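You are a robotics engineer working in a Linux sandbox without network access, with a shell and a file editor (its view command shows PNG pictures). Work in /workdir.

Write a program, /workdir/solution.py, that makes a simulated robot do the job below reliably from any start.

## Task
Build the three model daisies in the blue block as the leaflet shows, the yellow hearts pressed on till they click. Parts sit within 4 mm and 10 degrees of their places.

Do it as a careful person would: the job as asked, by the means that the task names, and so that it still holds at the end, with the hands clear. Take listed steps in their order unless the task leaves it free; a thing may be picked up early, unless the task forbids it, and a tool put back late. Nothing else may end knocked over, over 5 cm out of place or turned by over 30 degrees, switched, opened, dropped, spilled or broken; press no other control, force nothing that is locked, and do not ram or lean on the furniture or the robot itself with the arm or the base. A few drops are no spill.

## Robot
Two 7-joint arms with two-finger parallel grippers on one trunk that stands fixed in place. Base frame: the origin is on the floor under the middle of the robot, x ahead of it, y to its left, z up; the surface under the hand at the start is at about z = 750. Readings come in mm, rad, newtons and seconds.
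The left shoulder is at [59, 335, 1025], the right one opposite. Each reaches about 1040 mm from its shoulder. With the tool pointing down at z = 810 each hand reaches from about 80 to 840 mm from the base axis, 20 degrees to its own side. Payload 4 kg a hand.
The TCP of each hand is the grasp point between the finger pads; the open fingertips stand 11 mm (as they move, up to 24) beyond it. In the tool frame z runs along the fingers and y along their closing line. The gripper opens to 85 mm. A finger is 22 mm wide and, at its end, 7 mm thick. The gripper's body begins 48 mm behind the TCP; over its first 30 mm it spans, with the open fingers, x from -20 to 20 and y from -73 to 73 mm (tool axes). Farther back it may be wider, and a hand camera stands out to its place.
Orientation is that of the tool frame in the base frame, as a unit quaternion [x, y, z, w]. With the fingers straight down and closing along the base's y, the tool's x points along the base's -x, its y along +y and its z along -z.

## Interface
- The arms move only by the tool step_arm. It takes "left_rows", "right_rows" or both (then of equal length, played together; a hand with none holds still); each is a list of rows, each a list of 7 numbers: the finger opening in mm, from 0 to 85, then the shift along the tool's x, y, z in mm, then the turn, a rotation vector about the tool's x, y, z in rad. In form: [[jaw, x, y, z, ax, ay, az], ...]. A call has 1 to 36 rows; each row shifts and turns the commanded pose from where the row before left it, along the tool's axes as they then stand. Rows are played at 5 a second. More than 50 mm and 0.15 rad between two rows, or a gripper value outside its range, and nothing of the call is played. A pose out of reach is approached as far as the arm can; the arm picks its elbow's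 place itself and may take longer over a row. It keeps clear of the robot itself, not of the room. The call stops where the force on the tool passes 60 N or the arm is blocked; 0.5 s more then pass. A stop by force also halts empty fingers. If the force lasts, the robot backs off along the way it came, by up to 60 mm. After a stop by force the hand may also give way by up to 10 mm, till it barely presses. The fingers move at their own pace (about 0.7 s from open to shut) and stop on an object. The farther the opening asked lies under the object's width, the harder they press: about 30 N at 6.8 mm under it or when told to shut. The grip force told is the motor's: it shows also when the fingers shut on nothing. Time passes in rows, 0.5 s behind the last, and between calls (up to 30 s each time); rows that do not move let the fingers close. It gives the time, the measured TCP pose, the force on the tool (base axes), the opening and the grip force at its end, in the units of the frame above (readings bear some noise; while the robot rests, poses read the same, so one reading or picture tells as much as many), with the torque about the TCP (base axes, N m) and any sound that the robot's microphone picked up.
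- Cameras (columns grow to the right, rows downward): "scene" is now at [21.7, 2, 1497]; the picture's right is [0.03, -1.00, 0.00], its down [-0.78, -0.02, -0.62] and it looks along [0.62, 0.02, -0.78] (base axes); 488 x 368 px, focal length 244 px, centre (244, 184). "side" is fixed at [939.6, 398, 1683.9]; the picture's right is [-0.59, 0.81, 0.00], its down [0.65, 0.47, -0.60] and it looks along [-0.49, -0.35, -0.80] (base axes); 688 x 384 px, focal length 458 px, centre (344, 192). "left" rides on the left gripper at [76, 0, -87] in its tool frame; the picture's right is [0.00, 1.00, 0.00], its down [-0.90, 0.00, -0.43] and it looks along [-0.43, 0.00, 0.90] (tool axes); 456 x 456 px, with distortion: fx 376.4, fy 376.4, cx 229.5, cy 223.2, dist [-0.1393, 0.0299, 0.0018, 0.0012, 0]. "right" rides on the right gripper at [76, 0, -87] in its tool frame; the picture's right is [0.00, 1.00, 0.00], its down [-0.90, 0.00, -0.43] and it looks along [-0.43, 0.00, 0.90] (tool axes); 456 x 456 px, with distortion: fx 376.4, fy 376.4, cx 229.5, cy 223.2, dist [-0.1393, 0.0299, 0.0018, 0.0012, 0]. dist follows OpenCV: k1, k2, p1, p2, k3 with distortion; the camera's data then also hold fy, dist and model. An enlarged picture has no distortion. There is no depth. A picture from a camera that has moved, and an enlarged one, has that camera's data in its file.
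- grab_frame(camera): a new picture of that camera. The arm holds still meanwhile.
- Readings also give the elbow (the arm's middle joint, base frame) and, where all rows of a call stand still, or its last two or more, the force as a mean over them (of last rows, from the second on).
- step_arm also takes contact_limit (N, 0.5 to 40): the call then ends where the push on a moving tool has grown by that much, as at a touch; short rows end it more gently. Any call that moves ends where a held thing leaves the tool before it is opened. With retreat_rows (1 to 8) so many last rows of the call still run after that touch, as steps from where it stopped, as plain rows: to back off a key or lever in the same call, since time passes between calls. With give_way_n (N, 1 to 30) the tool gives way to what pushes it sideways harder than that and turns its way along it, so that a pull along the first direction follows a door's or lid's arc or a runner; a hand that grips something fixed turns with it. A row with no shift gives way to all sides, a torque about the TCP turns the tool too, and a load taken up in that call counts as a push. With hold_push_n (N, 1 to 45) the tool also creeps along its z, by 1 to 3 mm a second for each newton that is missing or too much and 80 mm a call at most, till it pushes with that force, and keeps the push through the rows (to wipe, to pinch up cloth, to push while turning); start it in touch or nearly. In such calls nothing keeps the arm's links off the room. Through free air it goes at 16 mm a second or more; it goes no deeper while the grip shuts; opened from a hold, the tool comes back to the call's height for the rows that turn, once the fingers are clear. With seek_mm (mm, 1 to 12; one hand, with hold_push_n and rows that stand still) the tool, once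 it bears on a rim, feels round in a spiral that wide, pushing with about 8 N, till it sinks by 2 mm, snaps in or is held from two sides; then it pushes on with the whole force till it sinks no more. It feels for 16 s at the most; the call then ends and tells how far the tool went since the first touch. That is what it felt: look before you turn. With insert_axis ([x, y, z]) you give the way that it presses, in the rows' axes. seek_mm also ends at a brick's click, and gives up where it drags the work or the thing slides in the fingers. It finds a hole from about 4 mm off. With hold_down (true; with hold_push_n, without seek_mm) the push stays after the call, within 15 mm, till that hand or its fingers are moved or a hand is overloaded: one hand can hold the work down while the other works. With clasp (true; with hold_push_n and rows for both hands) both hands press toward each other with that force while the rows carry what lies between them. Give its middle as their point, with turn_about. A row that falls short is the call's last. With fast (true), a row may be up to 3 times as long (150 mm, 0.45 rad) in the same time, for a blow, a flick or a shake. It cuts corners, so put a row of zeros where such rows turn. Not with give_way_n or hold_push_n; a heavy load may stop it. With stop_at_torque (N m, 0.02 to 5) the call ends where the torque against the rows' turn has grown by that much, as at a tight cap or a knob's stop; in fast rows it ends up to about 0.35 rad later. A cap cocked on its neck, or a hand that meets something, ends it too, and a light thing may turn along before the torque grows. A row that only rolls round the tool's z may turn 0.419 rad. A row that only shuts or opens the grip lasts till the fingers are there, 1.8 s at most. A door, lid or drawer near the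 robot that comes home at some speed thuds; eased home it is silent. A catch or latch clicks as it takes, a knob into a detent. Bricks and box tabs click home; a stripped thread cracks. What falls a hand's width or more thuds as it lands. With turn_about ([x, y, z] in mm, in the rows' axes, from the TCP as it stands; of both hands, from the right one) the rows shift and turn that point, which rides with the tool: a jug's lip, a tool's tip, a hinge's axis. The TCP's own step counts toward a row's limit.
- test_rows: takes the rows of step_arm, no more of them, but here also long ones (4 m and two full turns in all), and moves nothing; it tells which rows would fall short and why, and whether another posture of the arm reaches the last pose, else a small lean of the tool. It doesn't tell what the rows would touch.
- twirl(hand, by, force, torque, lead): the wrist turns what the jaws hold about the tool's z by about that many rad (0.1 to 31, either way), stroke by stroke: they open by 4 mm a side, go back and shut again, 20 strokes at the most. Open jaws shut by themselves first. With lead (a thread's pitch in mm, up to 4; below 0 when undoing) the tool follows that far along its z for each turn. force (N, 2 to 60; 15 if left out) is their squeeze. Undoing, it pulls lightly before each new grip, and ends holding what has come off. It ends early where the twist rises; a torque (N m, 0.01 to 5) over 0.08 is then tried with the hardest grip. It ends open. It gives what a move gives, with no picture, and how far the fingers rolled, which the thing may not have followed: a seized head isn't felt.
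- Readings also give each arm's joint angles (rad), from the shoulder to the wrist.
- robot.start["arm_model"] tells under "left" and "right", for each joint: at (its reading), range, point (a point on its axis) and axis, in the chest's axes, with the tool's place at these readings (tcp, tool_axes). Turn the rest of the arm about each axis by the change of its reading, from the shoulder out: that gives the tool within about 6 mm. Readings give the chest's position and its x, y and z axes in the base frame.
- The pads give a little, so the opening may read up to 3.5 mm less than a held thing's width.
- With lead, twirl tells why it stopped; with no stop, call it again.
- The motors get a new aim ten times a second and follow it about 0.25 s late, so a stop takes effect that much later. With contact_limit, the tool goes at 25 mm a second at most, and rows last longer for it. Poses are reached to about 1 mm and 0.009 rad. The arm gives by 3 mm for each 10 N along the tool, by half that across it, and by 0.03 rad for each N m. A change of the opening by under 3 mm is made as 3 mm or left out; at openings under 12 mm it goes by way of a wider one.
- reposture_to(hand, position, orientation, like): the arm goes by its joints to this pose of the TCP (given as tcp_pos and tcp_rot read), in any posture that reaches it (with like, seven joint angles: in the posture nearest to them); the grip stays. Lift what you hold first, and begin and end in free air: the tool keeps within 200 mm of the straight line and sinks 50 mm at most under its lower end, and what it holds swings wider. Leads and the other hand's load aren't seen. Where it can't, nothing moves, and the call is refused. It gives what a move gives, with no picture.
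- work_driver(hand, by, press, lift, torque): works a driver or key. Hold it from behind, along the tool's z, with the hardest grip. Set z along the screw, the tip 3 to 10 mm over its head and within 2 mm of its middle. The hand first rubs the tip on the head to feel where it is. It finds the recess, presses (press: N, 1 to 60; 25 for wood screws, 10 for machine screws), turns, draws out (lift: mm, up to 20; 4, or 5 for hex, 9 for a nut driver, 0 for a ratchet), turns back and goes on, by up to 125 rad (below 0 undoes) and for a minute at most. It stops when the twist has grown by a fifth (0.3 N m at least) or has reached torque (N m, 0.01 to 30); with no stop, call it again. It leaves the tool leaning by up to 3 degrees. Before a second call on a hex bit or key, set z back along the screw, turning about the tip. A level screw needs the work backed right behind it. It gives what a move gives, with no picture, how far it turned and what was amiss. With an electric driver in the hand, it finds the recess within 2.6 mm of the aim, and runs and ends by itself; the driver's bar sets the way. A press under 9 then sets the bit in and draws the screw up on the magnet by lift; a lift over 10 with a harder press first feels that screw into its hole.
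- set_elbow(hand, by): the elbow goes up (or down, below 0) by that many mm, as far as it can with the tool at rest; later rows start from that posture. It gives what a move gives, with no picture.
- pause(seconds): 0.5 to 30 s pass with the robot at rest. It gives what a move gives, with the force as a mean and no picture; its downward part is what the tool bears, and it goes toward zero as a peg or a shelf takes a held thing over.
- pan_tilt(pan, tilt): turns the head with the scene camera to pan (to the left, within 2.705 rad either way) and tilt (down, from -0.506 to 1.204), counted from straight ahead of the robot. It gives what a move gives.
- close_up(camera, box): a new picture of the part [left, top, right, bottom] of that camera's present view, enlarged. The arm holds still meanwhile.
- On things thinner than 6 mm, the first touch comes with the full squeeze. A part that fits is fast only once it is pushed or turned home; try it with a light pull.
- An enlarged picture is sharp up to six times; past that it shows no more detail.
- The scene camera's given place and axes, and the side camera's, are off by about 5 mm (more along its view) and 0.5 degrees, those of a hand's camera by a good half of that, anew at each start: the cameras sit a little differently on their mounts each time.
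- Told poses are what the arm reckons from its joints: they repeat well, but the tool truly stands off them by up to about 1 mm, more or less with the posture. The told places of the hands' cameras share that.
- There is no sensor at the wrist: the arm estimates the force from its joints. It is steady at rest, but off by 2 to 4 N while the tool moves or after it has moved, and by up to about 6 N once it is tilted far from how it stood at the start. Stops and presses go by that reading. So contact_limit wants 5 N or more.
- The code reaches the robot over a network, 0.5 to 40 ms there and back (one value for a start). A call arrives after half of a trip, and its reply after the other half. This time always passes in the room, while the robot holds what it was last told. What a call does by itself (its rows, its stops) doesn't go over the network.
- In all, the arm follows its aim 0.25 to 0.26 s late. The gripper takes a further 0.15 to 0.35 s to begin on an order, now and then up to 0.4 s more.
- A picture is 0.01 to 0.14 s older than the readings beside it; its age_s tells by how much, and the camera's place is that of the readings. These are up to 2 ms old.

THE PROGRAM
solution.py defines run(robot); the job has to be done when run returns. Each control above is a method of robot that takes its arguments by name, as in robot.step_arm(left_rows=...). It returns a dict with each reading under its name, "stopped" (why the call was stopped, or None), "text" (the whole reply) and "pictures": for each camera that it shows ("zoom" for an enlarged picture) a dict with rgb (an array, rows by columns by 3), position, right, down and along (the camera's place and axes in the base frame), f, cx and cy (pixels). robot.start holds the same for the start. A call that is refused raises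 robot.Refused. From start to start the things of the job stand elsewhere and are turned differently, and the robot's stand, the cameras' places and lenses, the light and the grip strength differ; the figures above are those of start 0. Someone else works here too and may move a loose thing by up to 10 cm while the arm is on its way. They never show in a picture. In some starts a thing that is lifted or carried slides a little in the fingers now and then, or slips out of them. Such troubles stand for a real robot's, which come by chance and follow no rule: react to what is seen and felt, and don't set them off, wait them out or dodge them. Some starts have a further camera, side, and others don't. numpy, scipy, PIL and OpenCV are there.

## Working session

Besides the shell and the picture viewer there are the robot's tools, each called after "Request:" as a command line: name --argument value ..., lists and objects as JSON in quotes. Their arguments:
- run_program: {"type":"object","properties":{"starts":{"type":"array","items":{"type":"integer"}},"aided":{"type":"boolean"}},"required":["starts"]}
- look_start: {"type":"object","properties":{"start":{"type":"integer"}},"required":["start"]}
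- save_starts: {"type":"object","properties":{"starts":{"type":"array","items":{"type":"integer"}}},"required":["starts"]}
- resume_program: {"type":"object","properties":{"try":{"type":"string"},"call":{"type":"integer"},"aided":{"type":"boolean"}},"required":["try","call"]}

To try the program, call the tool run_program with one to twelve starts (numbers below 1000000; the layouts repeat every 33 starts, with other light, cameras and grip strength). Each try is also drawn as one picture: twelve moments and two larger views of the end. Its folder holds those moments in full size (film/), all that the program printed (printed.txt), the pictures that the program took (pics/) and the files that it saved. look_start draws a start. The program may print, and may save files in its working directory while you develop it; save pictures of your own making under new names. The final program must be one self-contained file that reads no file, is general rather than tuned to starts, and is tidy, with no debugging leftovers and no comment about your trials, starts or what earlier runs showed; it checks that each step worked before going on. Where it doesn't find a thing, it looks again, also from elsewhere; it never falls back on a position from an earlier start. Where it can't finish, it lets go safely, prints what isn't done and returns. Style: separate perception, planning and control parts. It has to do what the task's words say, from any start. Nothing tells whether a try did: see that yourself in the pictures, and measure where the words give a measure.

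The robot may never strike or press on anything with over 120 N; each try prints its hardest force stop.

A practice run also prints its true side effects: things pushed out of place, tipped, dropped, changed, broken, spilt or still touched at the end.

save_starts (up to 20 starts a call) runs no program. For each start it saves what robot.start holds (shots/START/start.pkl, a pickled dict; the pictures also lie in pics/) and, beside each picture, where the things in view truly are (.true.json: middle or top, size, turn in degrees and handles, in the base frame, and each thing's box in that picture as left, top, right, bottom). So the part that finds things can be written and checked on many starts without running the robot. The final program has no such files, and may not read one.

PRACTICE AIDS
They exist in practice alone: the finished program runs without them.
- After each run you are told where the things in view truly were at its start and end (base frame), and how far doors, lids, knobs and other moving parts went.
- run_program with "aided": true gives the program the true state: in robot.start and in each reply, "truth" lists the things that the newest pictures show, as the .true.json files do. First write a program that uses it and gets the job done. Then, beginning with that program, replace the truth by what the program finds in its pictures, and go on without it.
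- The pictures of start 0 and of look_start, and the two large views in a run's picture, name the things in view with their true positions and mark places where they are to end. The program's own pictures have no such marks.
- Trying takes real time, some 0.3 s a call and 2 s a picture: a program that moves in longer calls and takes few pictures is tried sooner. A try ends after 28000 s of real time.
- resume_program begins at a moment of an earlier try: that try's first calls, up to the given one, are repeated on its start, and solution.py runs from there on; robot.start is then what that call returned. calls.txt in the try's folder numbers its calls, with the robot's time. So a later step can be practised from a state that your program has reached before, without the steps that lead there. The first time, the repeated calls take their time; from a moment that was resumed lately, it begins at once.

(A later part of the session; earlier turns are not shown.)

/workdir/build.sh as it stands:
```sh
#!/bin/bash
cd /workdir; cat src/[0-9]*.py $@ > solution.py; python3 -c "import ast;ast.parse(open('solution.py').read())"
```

```bash
cd /workdir && cat src/10_view.py src/20_locate.py
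```

```text
# ======================================================================================================
# Perception: pictures, and fitting a shape to their edges
# ======================================================================================================

COLOURS = {     # from the logarithms of red, green and blue: a measure that is high on the thing, and a clear step in it
    "green": (lambda r, g, b: np.minimum(g - r, g - b), 0.2),
    "yellow": (lambda r, g, b: r - b, 0.35),
    "blue": (lambda r, g, b: b - r, 0.2),
    "white": (lambda r, g, b: b, 0.15),
    "dark": (lambda r, g, b: -g, 0.3),
}


class View:
    """An undistorted picture with its camera. Hidden marks the pixels that the hand itself takes up."""

    def __init__(self, picture, camera=None):
        self.rgb = np.asarray(picture["rgb"])
        self.f = picture["f"]
        self.centre = np.array([picture["cx"], picture["cy"]]) - 0.5
        told = make_pose(np.column_stack([picture[k] for k in ("right", "down", "along")]), picture["position"])
        self.camera = told if camera is None else camera
        self.hidden = np.zeros(self.rgb.shape[:2], np.uint8)
        self._layers = {}

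    def layer(self, colour):
        if colour not in self._layers:
            logs = np.log(cv2.GaussianBlur(self.rgb.astype(np.float32), (0, 0), 0.9) + 7)
            self._layers[colour] = COLOURS[colour][0](*logs.transpose(2, 0, 1))
        return self._layers[colour]

    def scale(self, points):
        """Pixels for each mm at these points."""
        return self.f / np.maximum((np.asarray(points) - self.camera[:3, 3]) @ self.camera[:3, 2], 5.0)

    def project(self, points):
        return self.centre + self.scale(points)[..., None] * ((np.asarray(points) - self.camera[:3, 3]) @ self.camera[:3, :2])

    def rays(self, pixels):
        offsets = (np.asarray(pixels, float) - self.centre) / self.f
        return offsets @ self.camera[:3, :2].T + self.camera[:3, 2]

    def on_plane(self, pixels, z):
        rays = self.rays(pixels)
        return self.camera[:3, 3] + rays * (z - self.camera[2, 3]) / np.minimum(rays[..., 2:], -0.02)

    def cover(self, solids):
        """The mask of convex solids."""
        mask = np.zeros_like(self.hidden)
        for solid in solids:
            cv2.fillConvexPoly(mask, cv2.convexHull(np.int32(self.project(solid) * 8)), 1, shift=3)
        return mask


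def sample(image, pixels, outside=None):
    """Values of an image at pixels in an array of shape (rows, columns, 2)."""
    border = cv2.BORDER_REPLICATE if outside is None else cv2.BORDER_CONSTANT
    return cv2.remap(image, np.float32(pixels), None, cv2.INTER_LINEAR, borderMode=border, borderValue=outside or 0)


def along_polygon(view, corners, spacing):
    """Points along a convex polygon in space, a spacing in pixels apart, and its outward normals in the picture."""
    pixels = view.project(corners)
    order = cv2.convexHull(np.float32(pixels), returnPoints=False)[:, 0]
    order = np.r_[order, order[0]]
    sides = np.diff(pixels[order], axis=0)
    lengths = np.linalg.norm(sides, axis=1) + 1e-9
    marks = np.r_[0, np.cumsum(lengths)]
    places = np.arange(spacing / 2, marks[-1], spacing)
    index = np.searchsorted(marks, places) - 1
    share = ((places - marks[index]) / lengths[index])[:, None]
    points = (1 - share) * corners[order[index]] + share * corners[order[index + 1]]
    return points, (sides[:, ::-1] * (1, -1) / lengths[:, None])[index]


def expected_edges(shape, pose, view, spacing=4.0):
    """The edges that a shape should show in a view: points, outward normals, the colour within, how ragged."""
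    solids = [carry(pose, solid) for solid in shape.solids]
    points, normals = map(np.vstack, zip(*(along_polygon(view, solid, spacing) for solid in solids)))
    edges = [(points, normals, shape.colour, shape.ragged, view.cover(solids) | view.hidden)]
    for corners, facing in shape.marks:
        if unit(view.camera[:3, 3] - carry(pose, corners.mean(0))) @ pose[:3, :3] @ facing > 0.3:
            edges.append((*along_polygon(view, carry(pose, corners), spacing / 2), "dark", 0.0, view.hidden))
    for points, normals, colour, slack, blocked in edges:
        if len(points):
            free = sample(blocked, [view.project(points) + 2.5 * normals], outside=1)[0] == 0
            if free.any():
                yield points[free], normals[free], colour, slack


def find_edges(view, points, normals, colour, reach):
    """For each expected edge point: how many mm farther out the edge truly is, and how clear it is (0 to 1)."""
    scale = view.scale(points)[:, None]
    step = max(0.75, reach * np.median(scale) / 16)
    count, gap = int(np.ceil(reach * np.median(scale) / step)) + 1, max(1, round(2 / step))
    offsets = np.arange(-count - gap, count + gap + 1) * step
    pixels = view.project(points)[:, None] + offsets[:, None] * normals[:, None]
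    profile, hidden = sample(view.layer(colour), pixels), sample(view.hidden, pixels, outside=1)
    fall = (profile[:, :-2 * gap] - profile[:, 2 * gap:]) * ((hidden[:, :-2 * gap] | hidden[:, 2 * gap:]) == 0)
    offsets = offsets[gap:-gap]
    rows = np.arange(len(points))
    best = np.argmax(fall * (1 - 0.5 * (offsets / offsets[-1]) ** 2), axis=1).clip(1, 2 * count - 1)
    before, peak, after = (fall[rows, best + k] for k in (-1, 0, 1))
    nudge = np.clip((after - before) / np.maximum(2 * (2 * peak - before - after), 1e-6), -0.5, 0.5)
    clarity = np.clip(1.3 * peak / COLOURS[colour][1] - 0.3, 0, 1) * (peak >= np.maximum(before, after))
    return (offsets[best] + nudge * step) / scale[:, 0], clarity


def freedom(turns=(), shifts=()):
    """The ways in which a pose may give: axes with degrees, and directions with mm, that it is likely to be off by."""
    return np.array([np.r_[unit(axis) * np.radians(size), 0, 0, 0] for axis, size in turns]
                    + [np.r_[0, 0, 0, unit(way) * size] for way, size in shifts]).T


def fit(sights, pose, pivot, ways, reaches):
    """Move a thing from a first pose till its edges lie on those seen, which are sought within each reach in turn.

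    Sights are pairs of a shape and a view.
    """
    amounts, fitted = np.zeros(ways.shape[1]), pose
    for reach in np.repeat(reaches, 2):
        slopes, misses, clarities, slacks = [], [], [], []
        for shape, view in sights:
            for points, normals, colour, slack in expected_edges(shape, fitted, view):
                miss, clarity = find_edges(view, points, normals, colour, reach + 1.5 * slack)
                aside = ((view.project(points) - view.centre) * normals).sum(1, keepdims=True) / view.f
                push = normals @ view.camera[:3, :2].T - aside * view.camera[:3, 2]
                slopes.append(np.c_[np.cross(points - pivot - ways[3:] @ amounts, push), push] @ ways)
                misses.append(miss)
                clarities.append(clarity)
                slacks.append(np.full(len(miss), slack))
        if not slopes:
            break
        slopes, misses, clarities, slacks = map(np.concatenate, (slopes, misses, clarities, slacks))
        change = np.zeros_like(amounts)
        for strictness in (1.0, 0.5, 0.3):
            left = (misses - slopes @ change) / (strictness * reach + slacks)
            weights = clarities / (1 + left ** 2) ** 2 / (0.7 + slacks) ** 2
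            change = np.linalg.solve(slopes.T @ (weights[:, None] * slopes) + np.eye(len(amounts)),
                                     slopes.T @ (weights * misses) - amounts)
        amounts = amounts + change
        fitted = moved(turned(pose, Rotation.from_rotvec(ways[:3] @ amounts).as_matrix(), pivot), ways[3:] @ amounts)
    return fitted


def support(sights, pose, tolerance=0.7):
    """How well the views bear out a pose: about the share of its outline that is seen, more if its marks show too."""
    outlines, marks = [], []
    for shape, view in sights:
        for points, normals, colour, slack in expected_edges(shape, pose, view):
            miss, clarity = find_edges(view, points, normals, colour, 1.5 * (tolerance + slack))
            share = np.mean(clarity * np.exp(-(miss / (tolerance + 1.7 * slack)) ** 2))
            (marks if colour == "dark" else outlines).append(share)
    if not outlines:
        return 0.0
    return np.prod(outlines) ** (1 / len(outlines)) + 0.25 * np.sum(np.array(marks) - 0.2) / len(sights)


def best_fit(sights, poses, middle, ways, reaches, keep=3):
    """The best fit from several first poses, and its support. Middle is the point of the thing that it turns about."""
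    for stage in (reaches[:-1], reaches[-1:]):
        poses = [fit(sights, pose, carry(pose, middle), ways, stage) for pose in poses]
        poses = sorted(poses, key=lambda pose: -support(sights, pose))[:keep]
    return poses[0], support(sights, poses[0])


# ======================================================================================================
# Perception: close looks
# ======================================================================================================

PAD_FACES = {0.0: (0.78, 5.83, -13.0, 21.45), 40.0: (22.06, 27.28, -14.47, 19.77)}    # by opening: y from, to, z from, to


def camera_mount(views):
    """How a hand's camera truly sits, and the support for it, from views of the pads in the tool's frame, by opening."""
    sights = []
    for opening, (inner, outer, back, tip) in PAD_FACES.items():
        faces, tips = ([grid([PAD_HALF], (side * inner, side * outer), z) for side in (1, -1)]
                       for z in ((back, tip - 3), (tip - 2.5, tip)))
        sights.append((Shape("pads", "white", faces, marks=[(end, (1, 0, 0)) for end in tips]), views[opening]))
    eye, across = CAMERA_MOUNT[:3, 3], CAMERA_MOUNT[:3, :2]
    starts = [make_pose(None, across @ shift) for shift in grid(*[span(-7, 7, 3.5)] * 2)]
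    pose = best_fit(sights[:1], starts, eye, freedom((), [(way, 4) for way in across.T]), (2.5, 1.2))[0]
    ways = freedom([(axis, 0.35) for axis in np.eye(3)], [(way, 4) for way in np.eye(3)])
    pose = fit(sights, fit(sights[:1], pose, eye, ways, (1.0,)), eye, ways, (1.0, 0.6, 0.4))
    return inverse(pose) @ CAMERA_MOUNT, support(sights, pose)


def shifts(*sizes):
    """Freedom to shift by so many mm along the base's x, y and z, as far as sizes are given."""
    return list(zip(np.eye(3), sizes))


def locate_block(guess, views, reaches):
    """The block's pose near a guess, or None."""
    ways = freedom([(UP, 3)], shifts(6, 6))
    pose, share = best_fit([(BLOCK, view) for view in views], [guess.pose], BLOCK.middle, ways, reaches)
    return pose if share > 0.2 else None


def resting_rotations(part):
    """The ways in which a part may have come to rest."""
    shape, rotation = part.shape, part.pose[:3, :3]
    if shape in STEMS:
        return [rotation, turn(UP, 180) @ rotation]
    if shape is LEAF:
        return [turn(UP, azimuth(rotation[:, 0])) @ turn((1, 0, 0), roll) for roll in (0, 180, 90, -90)]
    tipped = [] if shape is RING else [turn(heading(yaw), tilt) for yaw in range(0, 360, 30) for tilt in (80, 115)]
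    return [np.eye(3), turn((1, 0, 0), 180)] + tipped


def levelled(part, views):
    """The part laid exactly flat where it lies nearly so, and turned about its axis so that its y is level."""
    shape, rotation = part.shape, part.pose[:3, :3]
    rest = min((0, 90, 180), key=lambda tilt: abs(tilt - part.tilt))
    is_flat = abs(rest - part.tilt) < (7 if shape in (CALYX, HEART) else 5) and shape not in STEMS
    if shape.is_round:
        rotation = turn(UP, azimuth(rotation[:, 2])) @ turn((0, 1, 0), rest if is_flat else part.tilt)
    elif is_flat and rest != 90:
        rotation = swing(rotation[:, 2], UP * np.sign(rotation[2, 2])) @ rotation
    pose = make_pose(rotation, part.middle - rotation @ shape.middle)
    if is_flat:
        ways = freedom([(UP, 3)] if rest == 90 or not shape.is_round else [], shifts(8, 8, 8))
        pose = fit([(shape, view) for view in views], pose, part.middle, ways, (1.2, 0.8))
    return Part(shape, pose)


def locate_part(guess, views):
    """The part near a guess, from views from above and from the side, or None."""
    shape, rotations = guess.shape, resting_rotations(guess)
    sights = [(shape, view) for view in views]
    ways = freedom([(axis, 15) for axis in np.eye(3)], shifts(8, 8, 8))

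    def poses(middles, rotations):
        return [make_pose(rotation, middle - rotation @ shape.middle) for middle in middles for rotation in rotations]

    pose, _ = best_fit(sights, poses([guess.middle, guess.middle - 11 * UP], rotations[:2]), shape.middle, ways, (8, 4, 2))
    pose, share = best_fit(sights, [pose] + poses([carry(pose, shape.middle)], rotations), shape.middle, ways, (3, 1.6, 0.9), 5)
    part = levelled(Part(shape, pose), views)
    if share < 0.4 or not TABLE_Z - 6 < part.lowest < BOARD_Z + 45:
        return None
    floors = np.array([TABLE_Z, BOARD_Z] + [BOARD_Z + REST_HEIGHT - 6] * (shape in STEMS)) - part.lowest
    if np.abs(floors).min() < 3.5:
        part.pose = moved(part.pose, floors[np.abs(floors).argmin()] * UP)
        slide_into_place(part, views[:1], (1.5, 0.9), twist=0.5)
    return part


def relocate(part, view):
    """A lying part's pose as the hand over it sees it, or None if it isn't there."""
    ways = freedom([] if part.shape.is_round else [(UP, 3)], shifts(2, 2))
    pose, share = best_fit([(part.shape, view)], [part.pose], part.shape.middle, ways, (3, 1.6, 0.9))
    return pose if share > 0.35 else None


def board_edge(board, part, views):
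    """Obstacles for the board near a part that lies beside it or over its edge."""
    if part.lowest > BOARD_Z - 4:
        return np.zeros((0, 4))
    board = Part(board.shape, board.pose)
    slide_into_place(board, views, (10, 5, 2.5, 1.2), twist=0.3)
    half = board.shape.bounds[1] - 2
    points = grid(span(-half[0], half[0], 4), span(-half[1], half[1], 4), half[2:])
    points = carry(board.pose, points)
    return balls(points[np.linalg.norm(points - part.middle, axis=1) < 60 + part.shape.height / 2], 2)


def locate_load(shape, tool, load_pose, view):
    """A held part's pose in the tool's frame, and the support for it. It can slide and swivel between the pads."""
    sights, (across, closing, along) = [(shape, view)], tool[:3, :3].T
    pose = tool @ load_pose
    grip = carry(inverse(load_pose), PAD_MIDDLE) * UP
    slides = [(across, 1.5), (closing, 0.4), (along, 1.5)]
    steady = best_fit(sights, [pose], grip, freedom([(closing, 0.6)], slides), (2.5, 1.4, 0.8))
    starts = [moved(turned(pose, turn(closing, swivel), carry(pose, grip)), slide * way) for swivel in (0, -12, 12, -30, 30)
              for way in (pose[:3, 2], np.cross(closing, pose[:3, 2])) for slide in (0, -5, 5)]
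    slides = [(across, 4), (closing, 0.4), (along, 4)]
    slipped = best_fit(sights, starts, grip, freedom([(closing, 8)], slides), (3, 1.6, 0.8))
    pose, share = slipped if slipped[1] > steady[1] + 0.1 else steady
    return inverse(tool) @ pose, share


def crown(daisy):
    """What shows in green of an unfinished daisy from above, in its stem's frame."""
    stem, last = daisy.stem, daisy.parts[-1].shape
    if last is RING:
        return Shape("tip", "green", [lathe((2, RING.height - RING.seat), (2, -2), (1.1, 0)) + stem.height * UP])
    if last is CALYX:
        return Shape("tip", "green", [stem.solids[-1], CALYX.solids[0] + (stem.height - CALYX.seat) * UP])
    return stem


def locate_stem(daisy, view):
    """The pose of a stem that leans in its hole, or None."""
    pose, height = daisy.parts[0].pose, daisy.stem.height
    starts = [turned(pose, swing(UP, (*offset, height)), pose[:3, 3]) for offset in grid(*[span(-6, 6, 3)] * 2)]
    ways = freedom([(axis, 1.5) for axis in np.eye(3)[:2]], shifts(0.5, 0.5))
    pose, share = best_fit([(crown(daisy), view)], starts, np.zeros(3), ways, (2, 1.2, 0.7))
    return pose if share > 0.3 else None


def locate_fitted(part, views):
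    """The pose of a part that was just put on a daisy, or None."""
    shape = part.shape
    turns = [(axis, 2) for axis in np.eye(3)[:2]] + ([] if shape.is_round else [(UP, 8)])
    starts = [moved(part.pose, offset) for offset in grid((-2.5, 2.5), (-2.5, 2.5), (0, 7))]
    pose, share = best_fit([(shape, view) for view in views], starts, shape.middle, freedom(turns, shifts(4, 4, 4)), (4, 2, 1))
    return pose if share > 0.3 else None
```

```bash
cd /workdir && ./build.sh tmp/trace.py && echo ok
```

```text
ok
```

Request:
run_program --starts '[0,16]' --aided true

```text
start 0: the program ran to its end; ended at 753 s after 505 calls; force stops 0; side effects: none; picture: runs/012_start0/film.png
truly, at the start (base frame, mm): stoneware flower block middle [595.0, 20.0, 779.0], turned -90.0 degrees; short daisy stem middle [404.0, -13.0, 778.0], turned 0.0 degrees; daisy leaf pair middle [357.0, 306.0, 769.0], turned 123.0 degrees; daisy calyx middle [580.0, 167.0, 768.0], turned 132.0 degrees; daisy petal ring middle [394.0, -139.0, 768.0], turned 37.0 degrees; tall daisy stem middle [494.0, 22.0, 778.0], turned 0.0 degrees; daisy leaf pair middle [579.0, 361.0, 769.0], turned 94.0 degrees; daisy calyx middle [433.0, 204.0, 768.0], turned -144.0 degrees; daisy petal ring middle [517.0, -178.0, 768.0], turned -140.0 degrees; medium daisy stem middle [449.0, 4.0, 778.0], turned 0.0 degrees; daisy leaf pair middle [450.0, 389.0, 762.0], turned -33.0 degrees; daisy calyx middle [386.0, 216.0, 768.0], turned 109.0 degrees; daisy petal ring middle [695.0, -351.0, 763.0], turned 79.0 degrees; daisy heart middle [391.0, -222.0, 770.0], turned 10.0 degrees; daisy heart middle [415.0, -310.0, 770.0], turned -95.0 degrees; daisy heart middle [526.0, -301.0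, 770.0], turned -57.0 degrees
truly, at the end (base frame, mm): stoneware flower block middle [592.0, 20.0, 779.0], turned -91.0 degrees; short daisy stem middle [594.0, 101.0, 839.0], turned 88.0 degrees; daisy leaf pair middle [584.0, -67.0, 803.0], turned 112.0 degrees; daisy calyx middle [580.0, 167.0, 768.0], turned 132.0 degrees; daisy petal ring middle [394.0, -139.0, 768.0], turned 37.0 degrees; tall daisy stem middle [591.0, 19.0, 874.0], turned 28.0 degrees; daisy leaf pair middle [594.0, 101.0, 835.0], turned -92.0 degrees; daisy calyx middle [433.0, 204.0, 768.0], turned -144.0 degrees; daisy petal ring middle [517.0, -178.0, 768.0], turned -140.0 degrees; medium daisy stem middle [591.0, -57.0, 857.0], turned -39.0 degrees; daisy leaf pair middle [450.0, 389.0, 762.0], turned -32.0 degrees; daisy calyx middle [386.0, 216.0, 768.0], turned 109.0 degrees; daisy petal ring middle [695.0, -351.0, 763.0], turned 79.0 degrees; daisy heart middle [391.0, -222.0, 770.0], turned 10.0 degrees; daisy heart middle [415.0, -310.0, 770.0], turned -95.0 degrees; daisy heart middle [526.0, -301.0, 770.0], turned -57.0 degrees
n: the medium stem doesn't go on
Trying again: the tall stem doesn't go on
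Trying again: the left hand stopped in row 5 (left hand): the held thing left the tool; the commanded pose is now the measured one
Trying again: the right hand can't bring the leaf pair there
Traceback (most recent call last):
  File "solution.py", line 1970, in run
    try: _run(robot)
         ~~~~^^^^^^^
  File "solution.py", line 1868, in run
    if daisy not in undone and not builder.add(daisy, daisy.shapes[step]):
                                   ~~~~~~~~~~~^^^^^^^^^^^^^^^^^^^^^^^^^^^
  File "solution.py", line 1927, in w
    r=_f(self,*a,**k)
  File "solution.py", line 1835, in add
    self.deliver(self.lookout.find(shape), daisy, may_relay=attempt < 2)
                 ~~~~~~~~~~~~~~~~~^^^^^^^
  File "solution.py", line 1577, in find
    part = guess and self._inspect(guess)
                     ~~~~~~~~~~~~~^^^^^^^
  File "solution.py", line 1927, in w
    r=_f(self,*a,**k)
  File "solution.py", line 1567, in _inspect
    self.scene.fixtures["board"] = board_edge(self.scene.board, part, views)
                                   ~~~~~~~~~~^^^^^^^^^^^^^^^^^^^^^^^^^^^^^^^
  File "solution.py", line 718, in board_edge
    slide_into_place(board, views, (10, 5, 2.5, 1.2), twist=0.3)
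    ~~~~~~~~~~~~~~~~^^^^^^^^^^^^^^^^^^^^^^^^^^^^^^^^^^^^^^^^^^^^
  File "solution.py", line 512, in slide_into_place
    part.pose = fit([(part.shape, view) for view in views], part.pose, part.middle, ways, reaches)
                ~~~^^^^^^^^^^^^^^^^^^^^^^^^^^^^^^^^^^^^^^^^^^^^^^^^^^^^^^^^^^^^^^^^^^^^^^^^^^^^^^^
  File "solution.py", line 426, in fit
    for points, normals, colour, slack in expected_edges(shape, fitted, view):
                                          ~~~~~~~~~~~~~~^^^^^^^^^^^^^^^^^^^^^
  File "solution.py", line 388, in expected_edges
    free = sample(blocked, [view.project(points) + 2.5 * normals], outside=1)[0] == 0
           ~~~~~~^^^^^^^^^^^^^^^^^^^^^^^^^^^^^^^^^^^^^^^^^^^^^^^^^^^^^^^^^^^^
  File "solution.py", line 360, in sample
    return cv2.remap(image, np.float32(pixels), None, cv2.INTER_LINEAR, borderMode=border, borderValue=outside or 0)
           ~~~~~~~~~^^^^^^^^^^^^^^^^^^^^^^^^^^^^^^^^^^^^^^^^^^^^^^^^^^^^^^^^^^^^^^^^^^^^^^^^^^^^^^^^^^^^^^^^^^^^^^^^
cv2.error: OpenCV(4.12.0) /io/opencv/modules/imgproc/src/imgwarp.cpp:1713: error: (-215:Assertion failed) dst.cols < SHRT_MAX && dst.rows < SHRT_MAX && src.cols < SHRT_MAX && src.rows < SHRT_MAX in function 'remap'

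start 16: the program ran to its end; ended at 3150 s after 2008 calls; force stops 0; side effects: none; picture: runs/012_start16/film.png
truly, at the start (base frame, mm): stoneware flower block middle [545.0, -80.0, 779.0], turned -90.0 degrees; short daisy stem middle [354.0, -113.0, 778.0], turned 0.0 degrees; daisy leaf pair middle [314.0, 233.0, 769.0], turned 50.0 degrees; daisy calyx middle [448.0, 265.0, 768.0], turned 164.0 degrees; daisy petal ring middle [362.0, -291.0, 768.0], turned -113.0 degrees; tall daisy stem middle [444.0, -78.0, 778.0], turned 0.0 degrees; daisy leaf pair middle [316.0, 41.0, 769.0], turned -59.0 degrees; daisy calyx middle [360.0, 307.0, 755.0], turned 132.0 degrees; daisy petal ring middle [460.0, -265.0, 768.0], turned -90.0 degrees; medium daisy stem middle [399.0, -96.0, 778.0], turned 0.0 degrees; daisy leaf pair middle [571.0, 258.0, 769.0], turned 152.0 degrees; daisy calyx middle [514.0, 154.0, 768.0], turned -177.0 degrees; daisy petal ring middle [595.0, -381.0, 768.0], turned 34.0 degrees; daisy heart middle [384.0, -403.0, 770.0], turned -54.0 degrees; daisy heart middle [355.0, -215.0, 770.0], turned 116.0 degrees; daisy heart middle [498.0, -364.0, 770.0], turned 149.0 degrees
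truly, at the end (base frame, mm): stoneware flower block middle [545.0, -80.0, 779.0], turned -90.0 degrees; short daisy stem middle [548.0, 11.0, 800.0], turned -19.0 degrees; daisy leaf pair middle [539.0, -55.0, 804.0], turned 29.0 degrees; daisy calyx middle [424.0, 0.0, 768.0], turned 127.0 degrees; daisy petal ring middle [362.0, -291.0, 768.0], turned -113.0 degrees; tall daisy stem middle [527.0, -81.0, 801.0], turned -81.0 degrees; daisy leaf pair middle [502.0, 2.0, 803.0], turned 69.0 degrees; daisy calyx middle [360.0, 307.0, 755.0], turned 132.0 degrees; daisy petal ring middle [416.0, 100.0, 768.0], turned 61.0 degrees; medium daisy stem middle [539.0, -162.0, 800.0], turned 96.0 degrees; daisy leaf pair middle [569.0, 6.0, 803.0], turned -94.0 degrees; daisy calyx middle [529.0, 14.0, 805.0], turned -128.0 degrees; daisy petal ring middle [595.0, -381.0, 768.0], turned 34.0 degrees; daisy heart middle [384.0, -403.0, 770.0], turned -54.0 degrees; daisy heart middle [355.0, -215.0, 770.0], turned 116.0 degrees; daisy heart middle [498.0, -364.0, 770.0], turned 149.0 degrees
 short stem there
Trying again: the left hand can't bring the short stem there
Trying again: the medium stem doesn't go on
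Trying again: the medium stem doesn't keep still in the fingers
Trying again: the medium stem doesn't keep still in the fingers
Trying again: the medium stem doesn't keep still in the fingers
Trying again: the medium stem doesn't keep still in the fingers
Trying again: the left hand stopped in row 5 (left hand): the held thing left the tool; the commanded pose is now the measured one
Trying again: the medium stem doesn't keep still in the fingers
Trying again: the left hand can't bring the tall stem there
Trying again: the tip of the medium stem isn't where it was
Trying again: the tip of the medium stem isn't where it was
Trying again: the tip of the medium stem isn't where it was
Trying again: the tip of the medium stem isn't where it was
Trying again: the tip of the medium stem isn't where it was
Trying again: the tip of the medium stem isn't where it was
Trying again: the tip of the medium stem isn't where it was
Trying again: the tip of the medium stem isn't where it was
Trying again: the tip of the medium stem isn't where it was
Trying again: the tip of the tall stem isn't where it was
Trying again: the tip of the tall stem isn't where it was
Trying again: the tip of the tall stem isn't where it was
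Trying again: the tip of the tall stem isn't where it was
Trying again: the tip of the tall stem isn't where it was
Trying again: the tip of the tall stem isn't where it was
Trying again: the tip of the tall stem isn't where it was
Trying again: the tip of the tall stem isn't where it was
Trying again: the tip of the tall stem isn't where it was
Trying again: the tip of the tall stem isn't where it was
Trying again: the left hand can't bring the petal ring there
Trying again: the right hand can't bring the petal ring there
Trying again: the right hand can't bring the petal ring there
Trying again: the right hand can't bring the petal ring there
Trying again: the right hand can't bring the petal ring there
Trying again: the right hand can't bring the petal ring there
Trying again: the right hand can't bring the petal ring there
Trying again: the right hand can't bring the petal ring there
Trying again: the right hand can't bring the petal ring there
Not done: the daisy with the medium stem, from the leaf pair on.
Not done: the daisy with the tall stem, from the calyx on.
Not done: the daisy with the short stem, from the petal ring on.
```

```bash
cd /workdir && cut -c1-200 runs/012_start0/trace.txt | head -150
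```

```text
  10.1 calibrate left 
  14.2   mount [ 2.2  1.2 -2.6] 0.90
  21.5 calibrate right 
  25.4   mount [ 1.7 -0.4  1. ] 0.88
  25.4 survey 
  34.9   locate_block s 0.36 d [-8.2 -4.   0. ] turn 0.4 tilt 0.0 | err [-1.1  0.3  0. ] ttilt 0 [0]
  34.9   spotted tal(492,35) med(446,17) lea(353,315) lea(580,370) lea(443,395) sho(401,-2) cal(581,172) cal(431,210) cal(383,222) hea(526,-305) hea(413,-314) hea(388,-225) pet(513,-179) pet(388,-141)
  34.9 add short short stem #26
  34.9   _inspect short stem@[400.6  -1.5 778. ] 
  48.9     locate_part s 0.73 0.76 d [3.4 1.8 0. ] turn 179.9 tilt 89.9 | err [-0.1  0.3  0. ] ttilt 90 [1]
  48.9   pick short stem@[403.9   0.3 778. ] left cost 2.8 tilt -55 
  62.4       relocate s 0.87 d [ 0.7 -1.4  0. ] turn 0.0 tilt 89.9 | err [ 0.7 -1.2  0. ] ttilt 90 [2]
  68.2     width 6.7
  69.9       locate_load s 0.86 0.92 d [ 0.2  1.1 -0.7] turn 0.0 tilt 89.8 | err [ 0.7  0.6 -0.9] ttilt 90 [3]
  69.9   fit left short 
  78.1         locate_load s 0.82 0.84 d [ 1.9  1.1 -0. ] turn 0.2 tilt 0.2 | err [ 2.1  1.9 -0.4] ttilt 0 [4]
  78.1         locate_block s 0.77 d [-2.8 -1.2  0. ] turn 0.1 tilt 0.0 | err [-3.9 -0.9  0. ] ttilt 0 [5]
  80.3       feel free off [ 0.1 -0.3 -1.1] F [-2.9 -0.9 -3.5]
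  81.1       feel free off [-0.2 -0.4 -0.5] F [-3.7 -0.1 -3.6]
  81.8       feel free off [-0.   0.6 -0.4] F [-2.5 -0.8 -3. ]
  83.6       feel TOUCH off [-0.3  0.2 30.7] F [-2.9 -1.1 -2. ]
  83.6       -> 27.73
  86.3         locate_load s 0.78 0.83 d [ 0.8  0.5 -0.2] turn 0.1 tilt 0.3 | err [ 3.2  2.5 -0.2] ttilt 0 [6]
  86.3         locate_block s 0.75 d [0.5 0.  0. ] turn 0.1 tilt 0.0 | err [-3.3 -0.9  0. ] ttilt 0 [7]
  88.6       feel free off [ 0.2 -0.4 -0.2] F [-2.4  0.  -3.8]
  89.3       feel free off [-0.  -0.3 -0.6] F [-2.9 -0.3 -3.1]
  90.1       feel free off [-0.   0.   0.3] F [-1.5 -0.3 -3.2]
  92.0       feel TOUCH off [ 0.1  0.7 30.6] F [-3.7 -0.4 -2.6]
  92.0       -> 27.65
  94.8         locate_load s 0.83 0.85 d [ 0.4  0.2 -0.1] turn 0.0 tilt 0.3 | err [ 3.4  2.2 -0.1] ttilt 1 [8]
  94.8         locate_block s 0.78 d [ 0.7  0.7 -0. ] turn 0.2 tilt 0.0 | err [-3.2 -0.2 -0. ] ttilt 0 [9]
  97.0       feel free off [-0.4  0.2 -0.9] F [-3.8  0.2 -2.6]
  97.8       feel free off [-0.2  0.1 -0.2] F [-3.3  0.6 -3.5]
  98.5       feel free off [ 0.   0.  -0.1] F [-2.8  0.2 -2.6]
 100.5       feel TOUCH off [ 0.9 -0.1 30.3] F [-2.4 -0.1 -2.6]
 100.5       -> 27.27
 103.2         locate_load s 0.84 0.87 d [ 0.5  0.3 -0.1] turn 0.1 tilt 0.4 | err [ 3.4  2.7 -0.5] ttilt 0 [10]
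 103.2         locate_block s 0.74 d [0.1 0.6 0. ] turn 0.2 tilt 0.0 | err [-3.8 -0.3  0. ] ttilt 0 [11]
 105.4       feel free off [ 1.  -0.2  0.1] F [-2.1  0.1 -5. ]
 106.2       feel free off [-0.2  0.6  0.5] F [-3.  -0.3 -3.1]
 106.9       feel free off [-0.1  0.2  0.4] F [-2.8 -1.  -2.6]
 108.9       feel TOUCH off [-0.   0.7 30.3] F [-3.2  0.6 -2.4]
 108.9       -> 27.28
 111.6         locate_load s 0.88 0.87 d [0.1 0.1 0.1] turn 0.0 tilt 0.1 | err [ 3.6  2.3 -0.4] ttilt 1 [12]
 111.6         locate_block s 0.72 d [-0.2  0.4  0. ] turn 0.4 tilt 0.0 | err [-4.  -0.5  0. ] ttilt 0 [13]
 113.9       feel free off [ 0.6 -0.2 -0. ] F [-3.7 -0.2 -4. ]
 114.6       feel free off [-0.1 -0.1 -0.5] F [-3.4  0.1 -3.5]
 115.3       feel free off [-0.3 -0.2  0.2] F [-2.9 -0.1 -3.6]
 117.2       feel TOUCH off [-0.3  0.3 30.5] F [-4.1 -0.3 -2.1]
 117.2       -> 27.45
 118.6   PRINT Trying again: the short stem doesn't go on
 118.6   recover 
 118.6     set_down left  
 123.0         locate_load s 0.84 0.89 d [ 0.  -0.3  1. ] turn 0.2 tilt 90.4 | err [-0.  -0.9 -4.1] ttilt 91 [14]
 129.3     survey 
 133.9       spotted tal(492,34) med(446,17) lea(353,314) lea(580,371) sho(506,244) lea(443,395) cal(581,172) cal(431,210) cal(383,222) hea(526,-305) hea(413,-314) hea(388,-225) pet(513,-179) pet(388,
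 133.9   _inspect short stem@[506.4 243.7 778. ] 
 146.8     locate_part s 0.86 0.86 d [ 8.  -2.7 -9.9] turn 3.3 tilt 92.6 | err [-1.6  0.1 -0.5] ttilt 93 [15]
 146.8   pick short stem@[514.4 241.1 768.1] left cost 5.7 tilt -32 
 151.9       relocate s 0.91 d [ 0.5 -0.4  0. ] turn 0.0 tilt 92.6 | err [-1.  -0.3 -0.5] ttilt 93 [16]
 157.4     width 6.7
 159.1       locate_load s 0.74 0.81 d [ 0.4 -0.5 -0.7] turn 0.1 tilt 92.6 | err [-0.4 -0.4 -0.9] ttilt 92 [17]
 159.1   fit left short 
 163.8         locate_load s 0.81 0.85 d [ 0.3  0.9 -0.3] turn 0.1 tilt 0.0 | err [ 1.1  1.4 -0.6] ttilt 1 [18]
 163.8         locate_block s 0.66 d [ 2.9 -0.2  0. ] turn 0.0 tilt 0.0 | err [-1.  -1.1  0. ] ttilt 0 [19]
 166.1       feel free off [ 0.4  0.7 -0.9] F [-2.4  1.6 -0.7]
 166.8       feel free off [-0.1  0.2 -0.5] F [-1.6  0.8 -1.7]
 167.5       feel free off [-0.1  0.2 -0.1] F [-2.1  0.7 -0.8]
 171.7       feel free off [0.7 0.8 2.4] F [-1.4  1.9  3.6]
 171.7       -> -0.62
 175.5   confirm short 
 180.4       locate_fitted s 0.67 d [-0.4  0.2 -0.8] turn 2.4 tilt 2.4 | err [-0.1  0.5 -0.8] ttilt 2 [20]
 180.4     -> True
 180.4 add medium medium stem #127
 180.4   _inspect medium stem@[446.1  17.1 778. ] 
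 185.7     locate_part s 0.75 0.80 d [ 2.4 -0.1  0.1] turn 179.8 tilt 90.2 | err [-0.5  0.   0. ] ttilt 90 [21]
 185.7   pick medium stem@[448.5  17.  778.1] left cost 2.8 tilt -55 
 193.4       relocate s 0.92 d [1.1 0.2 0. ] turn 0.0 tilt 90.2 | err [0.6 0.2 0. ] ttilt 90 [22]
 199.2     width 6.7
 200.9       locate_load s 0.88 0.93 d [ 0.2  0.3 -2.2] turn 0.4 tilt 89.9 | err [ 0.  -0.  -1.8] ttilt 90 [23]
 200.9   fit left medium 
 210.5         locate_load s 0.77 0.81 d [ 1.   0.1 -0.2] turn 0.1 tilt 0.1 | err [ 2.3  0.7 -0.5] ttilt 0 [24]
 210.5         locate_block s 1.02 d [-1.8  2.8  0. ] turn 0.1 tilt 0.0 | err [-2.7  1.7  0. ] ttilt 0 [25]
 212.8       feel free off [ 0.8  0.9 -1. ] F [-1.6 -1.1 -2.6]
 213.5       feel free off [-0.2 -0.7 -0.8] F [-1.9 -0.4 -2.4]
 214.2       feel free off [ 0.2  0.4 -0.5] F [-2.2 -0.2 -2.7]
 216.4       feel TOUCH off [ 0.6 -0.3 30.4] F [-1.7  0.3 -2.3]
 216.4       -> 27.36
 219.1         locate_load s 0.80 0.79 d [ 0.1  0.1 -0.1] turn 0.1 tilt 0.2 | err [ 3.5  0.7 -0.7] ttilt 1 [26]
 219.1         locate_block s 1.02 d [ 0.2 -0.2  0. ] turn 0.1 tilt 0.0 | err [-2.5  1.4  0. ] ttilt 0 [27]
 221.3       feel free off [ 0.3 -0.4 -0.1] F [-2.3 -1.  -2.6]
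 222.1       feel free off [-0.2  0.3 -0.7] F [-1.9 -1.2 -3.6]
 222.8       feel free off [-0.  -0.6 -0.5] F [-2.4 -1.4 -3.3]
 224.9       feel TOUCH off [ 0.6 -0.9 30.4] F [-2.1 -0.7 -1.1]
 224.9       -> 27.35
 227.6         locate_load s 0.76 0.78 d [ 0.3 -0.   0.1] turn 0.0 tilt 0.1 | err [ 2.9  0.3 -0.9] ttilt 1 [28]
 227.6         locate_block s 1.04 d [0.  0.2 0. ] turn 0.1 tilt 0.0 | err [-2.7  1.9  0. ] ttilt 0 [29]
 229.9       feel free off [ 0.4  0.1 -0.7] F [-2.1 -1.2 -2.8]
 230.6       feel free off [-0.4 -0.1 -0.5] F [-1.8 -0.5 -2.8]
 231.3       feel free off [ 0.2  0.3 -0.1] F [-2.1 -0.1 -2.5]
 233.6       feel TOUCH off [ 0.7 -0.5 30.3] F [-1.4 -2.2 -2.1]
 233.6       -> 27.33
 236.3         locate_load s 0.68 0.80 d [ 1. -0.  0.] turn 8.4 tilt 8.4 | err [ 6.2  0.4 -1.1] ttilt 2 [30]
 236.3         locate_block s 1.03 d [0.2 0.3 0. ] turn 0.1 tilt 0.0 | err [-2.5  1.9  0. ] ttilt 0 [31]
 238.1         locate_load s 0.74 0.77 d [ 0.4 -0.1 -0.2] turn 0.0 tilt 0.3 | err [ 6.8  0.7 -0.2] ttilt 6 [32]
 238.1         locate_block s 0.95 d [-0.7  0.2  0. ] turn 0.1 tilt 0.0 | err [-3.4  1.9  0. ] ttilt 0 [33]
 240.3       feel free off [ 0.7 -0.3  0.2] F [-1.5 -2.  -2.8]
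 241.1       feel free off [-0.7 -0.1 -0.8] F [-2.  -1.7 -3. ]
 241.8       feel free off [ 0.5 -0.4 -0.3] F [-1.9 -1.9 -3. ]
 245.0       feel TOUCH off [ 0.2 -0.6 18.4] F [-0.9 -2.7 -1.7]
 249.7       feel TOUCH off [-0.  -0.9 18.5] F [-2.1 -3.4 -2.3]
 253.2       feel TOUCH off [ 0.2 -0.6 18.6] F [-1.4 -1.8 -1.9]
 256.7       feel TOUCH off [ 0.2 -0.4 19. ] F [-1.5 -3.7 -2.8]
 260.2       feel TOUCH off [-0.3 -0.1 18.4] F [-1.6 -2.3 -2.3]
 263.7       feel TOUCH off [ 0.2 -0.6 18.3] F [-1.5 -2.4 -1.2]
 267.2       feel TOUCH off [ 0.3 -0.8 18.6] F [-0.9 -4.5 -2.3]
 270.7       feel TOUCH off [ 0.  -0.8 18.7] F [-1.5 -3.4 -1.8]
 277.0       feel TOUCH off [-0.2 -0.6 18.8] F [-0.2 -1.5 -2.8]
 280.4       feel TOUCH off [-0.1 -1.4 18.9] F [-0.9 -1.4 -2.2]
 287.0       feel TOUCH off [ 1.7 -0.8 15.5] F [-1.2 -3.  -4.6]
 290.5       feel TOUCH off [ 1.3 -0.5 16.7] F [-0.8 -0.8 -1.8]
 294.2       feel TOUCH off [ 0.7 -2.2 17.5] F [-0.6 -3.  -2.8]
 294.2       -> 14.50
 297.1         locate_load s 0.66 0.86 d [ 2.6 -0.2  0.1] turn 4.5 tilt 4.6 | err [8.7 0.  0. ] ttilt 6 [34]
 297.1         locate_block s 0.95 d [-2.1  0.2  0. ] turn 0.5 tilt 0.0 | err [-3.9  0.9  0. ] ttilt 0 [35]
 299.5       feel free off [ 0.1 -0.3 -0.7] F [-1.8 -1.7 -3.8]
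 300.3       feel free off [ 0.1  0.2 -0.7] F [-1.6 -1.3 -3.6]
 301.1       feel free off [ 0.2  0.  -0.5] F [-2.1 -1.7 -2.9]
 303.1       feel TOUCH off [ 0.  -0.8 30.4] F [-2.5 -1.9 -1.9]
 303.1       -> 27.37
 304.5   PRINT Trying again: the medium stem doesn't go on
 304.5   recover 
 304.5     set_down left  
 309.6         locate_load s 0.86 0.82 d [-0.2 -0.   1.3] turn 0.2 tilt 90.1 | err [-0.3 -0.8 -7.7] ttilt 89 [36]
 315.7     survey 
 324.9       spotted tal(492,34) med(514,260) lea(353,315) lea(580,370) lea(443,395) cal(581,172) cal(431,210) cal(383,222) hea(526,-305) hea(413,-314) hea(388,-225) pet(513,-179) pet(388,-140) pet(68
 324.9   _inspect medium stem@[514.3 260.  778. ] 
 334.4     locate_part s 0.91 0.91 d [ 10.4  -3.5 -10.4] turn 1.9 tilt 88.3 | err [0.4 0.5 0. ] ttilt 88 [37]
 334.4   pick medium stem@[524.7 256.5 767.6] left cost 4.2 tilt -45 
 338.3       relocate s 0.82 d [-1.1 -0.1  0. ] turn 0.0 tilt 88.3 | err [-0.7  0.3  0. ] ttilt 88 [38]
 343.9     width 6.7
 345.6       locate_load s 0.48 0.64 d [ 0.7 -1.6 -4. ] turn 4.7 tilt 93.0 | err [-0.7 -0.7 -5.1] ttilt 88 [39]
 345.6   fit left medium 
 350.7         locate_load s 0.65 0.68 d [ 0.7  0.  -0.1] turn 0.1 tilt 0.2 | err [ 5.7  0.1 -1.1] ttilt 5 [40]
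 350.7         locate_block s 0.97 d [ 1.7 -0.2  0. ] turn 0.2 tilt 0.0 | err [-2.2  0.6  0. ] ttilt 0 [41]
 353.0       feel free off [-1.4 -0.5  0.7] F [-1.9 -1.  -2.9]
 353.8       feel free off [-0.3  0.7 -0.1] F [-1.4 -1.2 -2.8]
 354.5       feel free off [-0.4 -0.6  0.5] F [-1.7 -1.1 -2.9]
 358.5       feel TOUCH off [ 1.3 -1.4 15. ] F [ 1.3 -1.6 -2.7]
 362.4       feel TOUCH off [ 1.6 -1.1 13.1] F [ 0.5 -2.2 -2.5]
```

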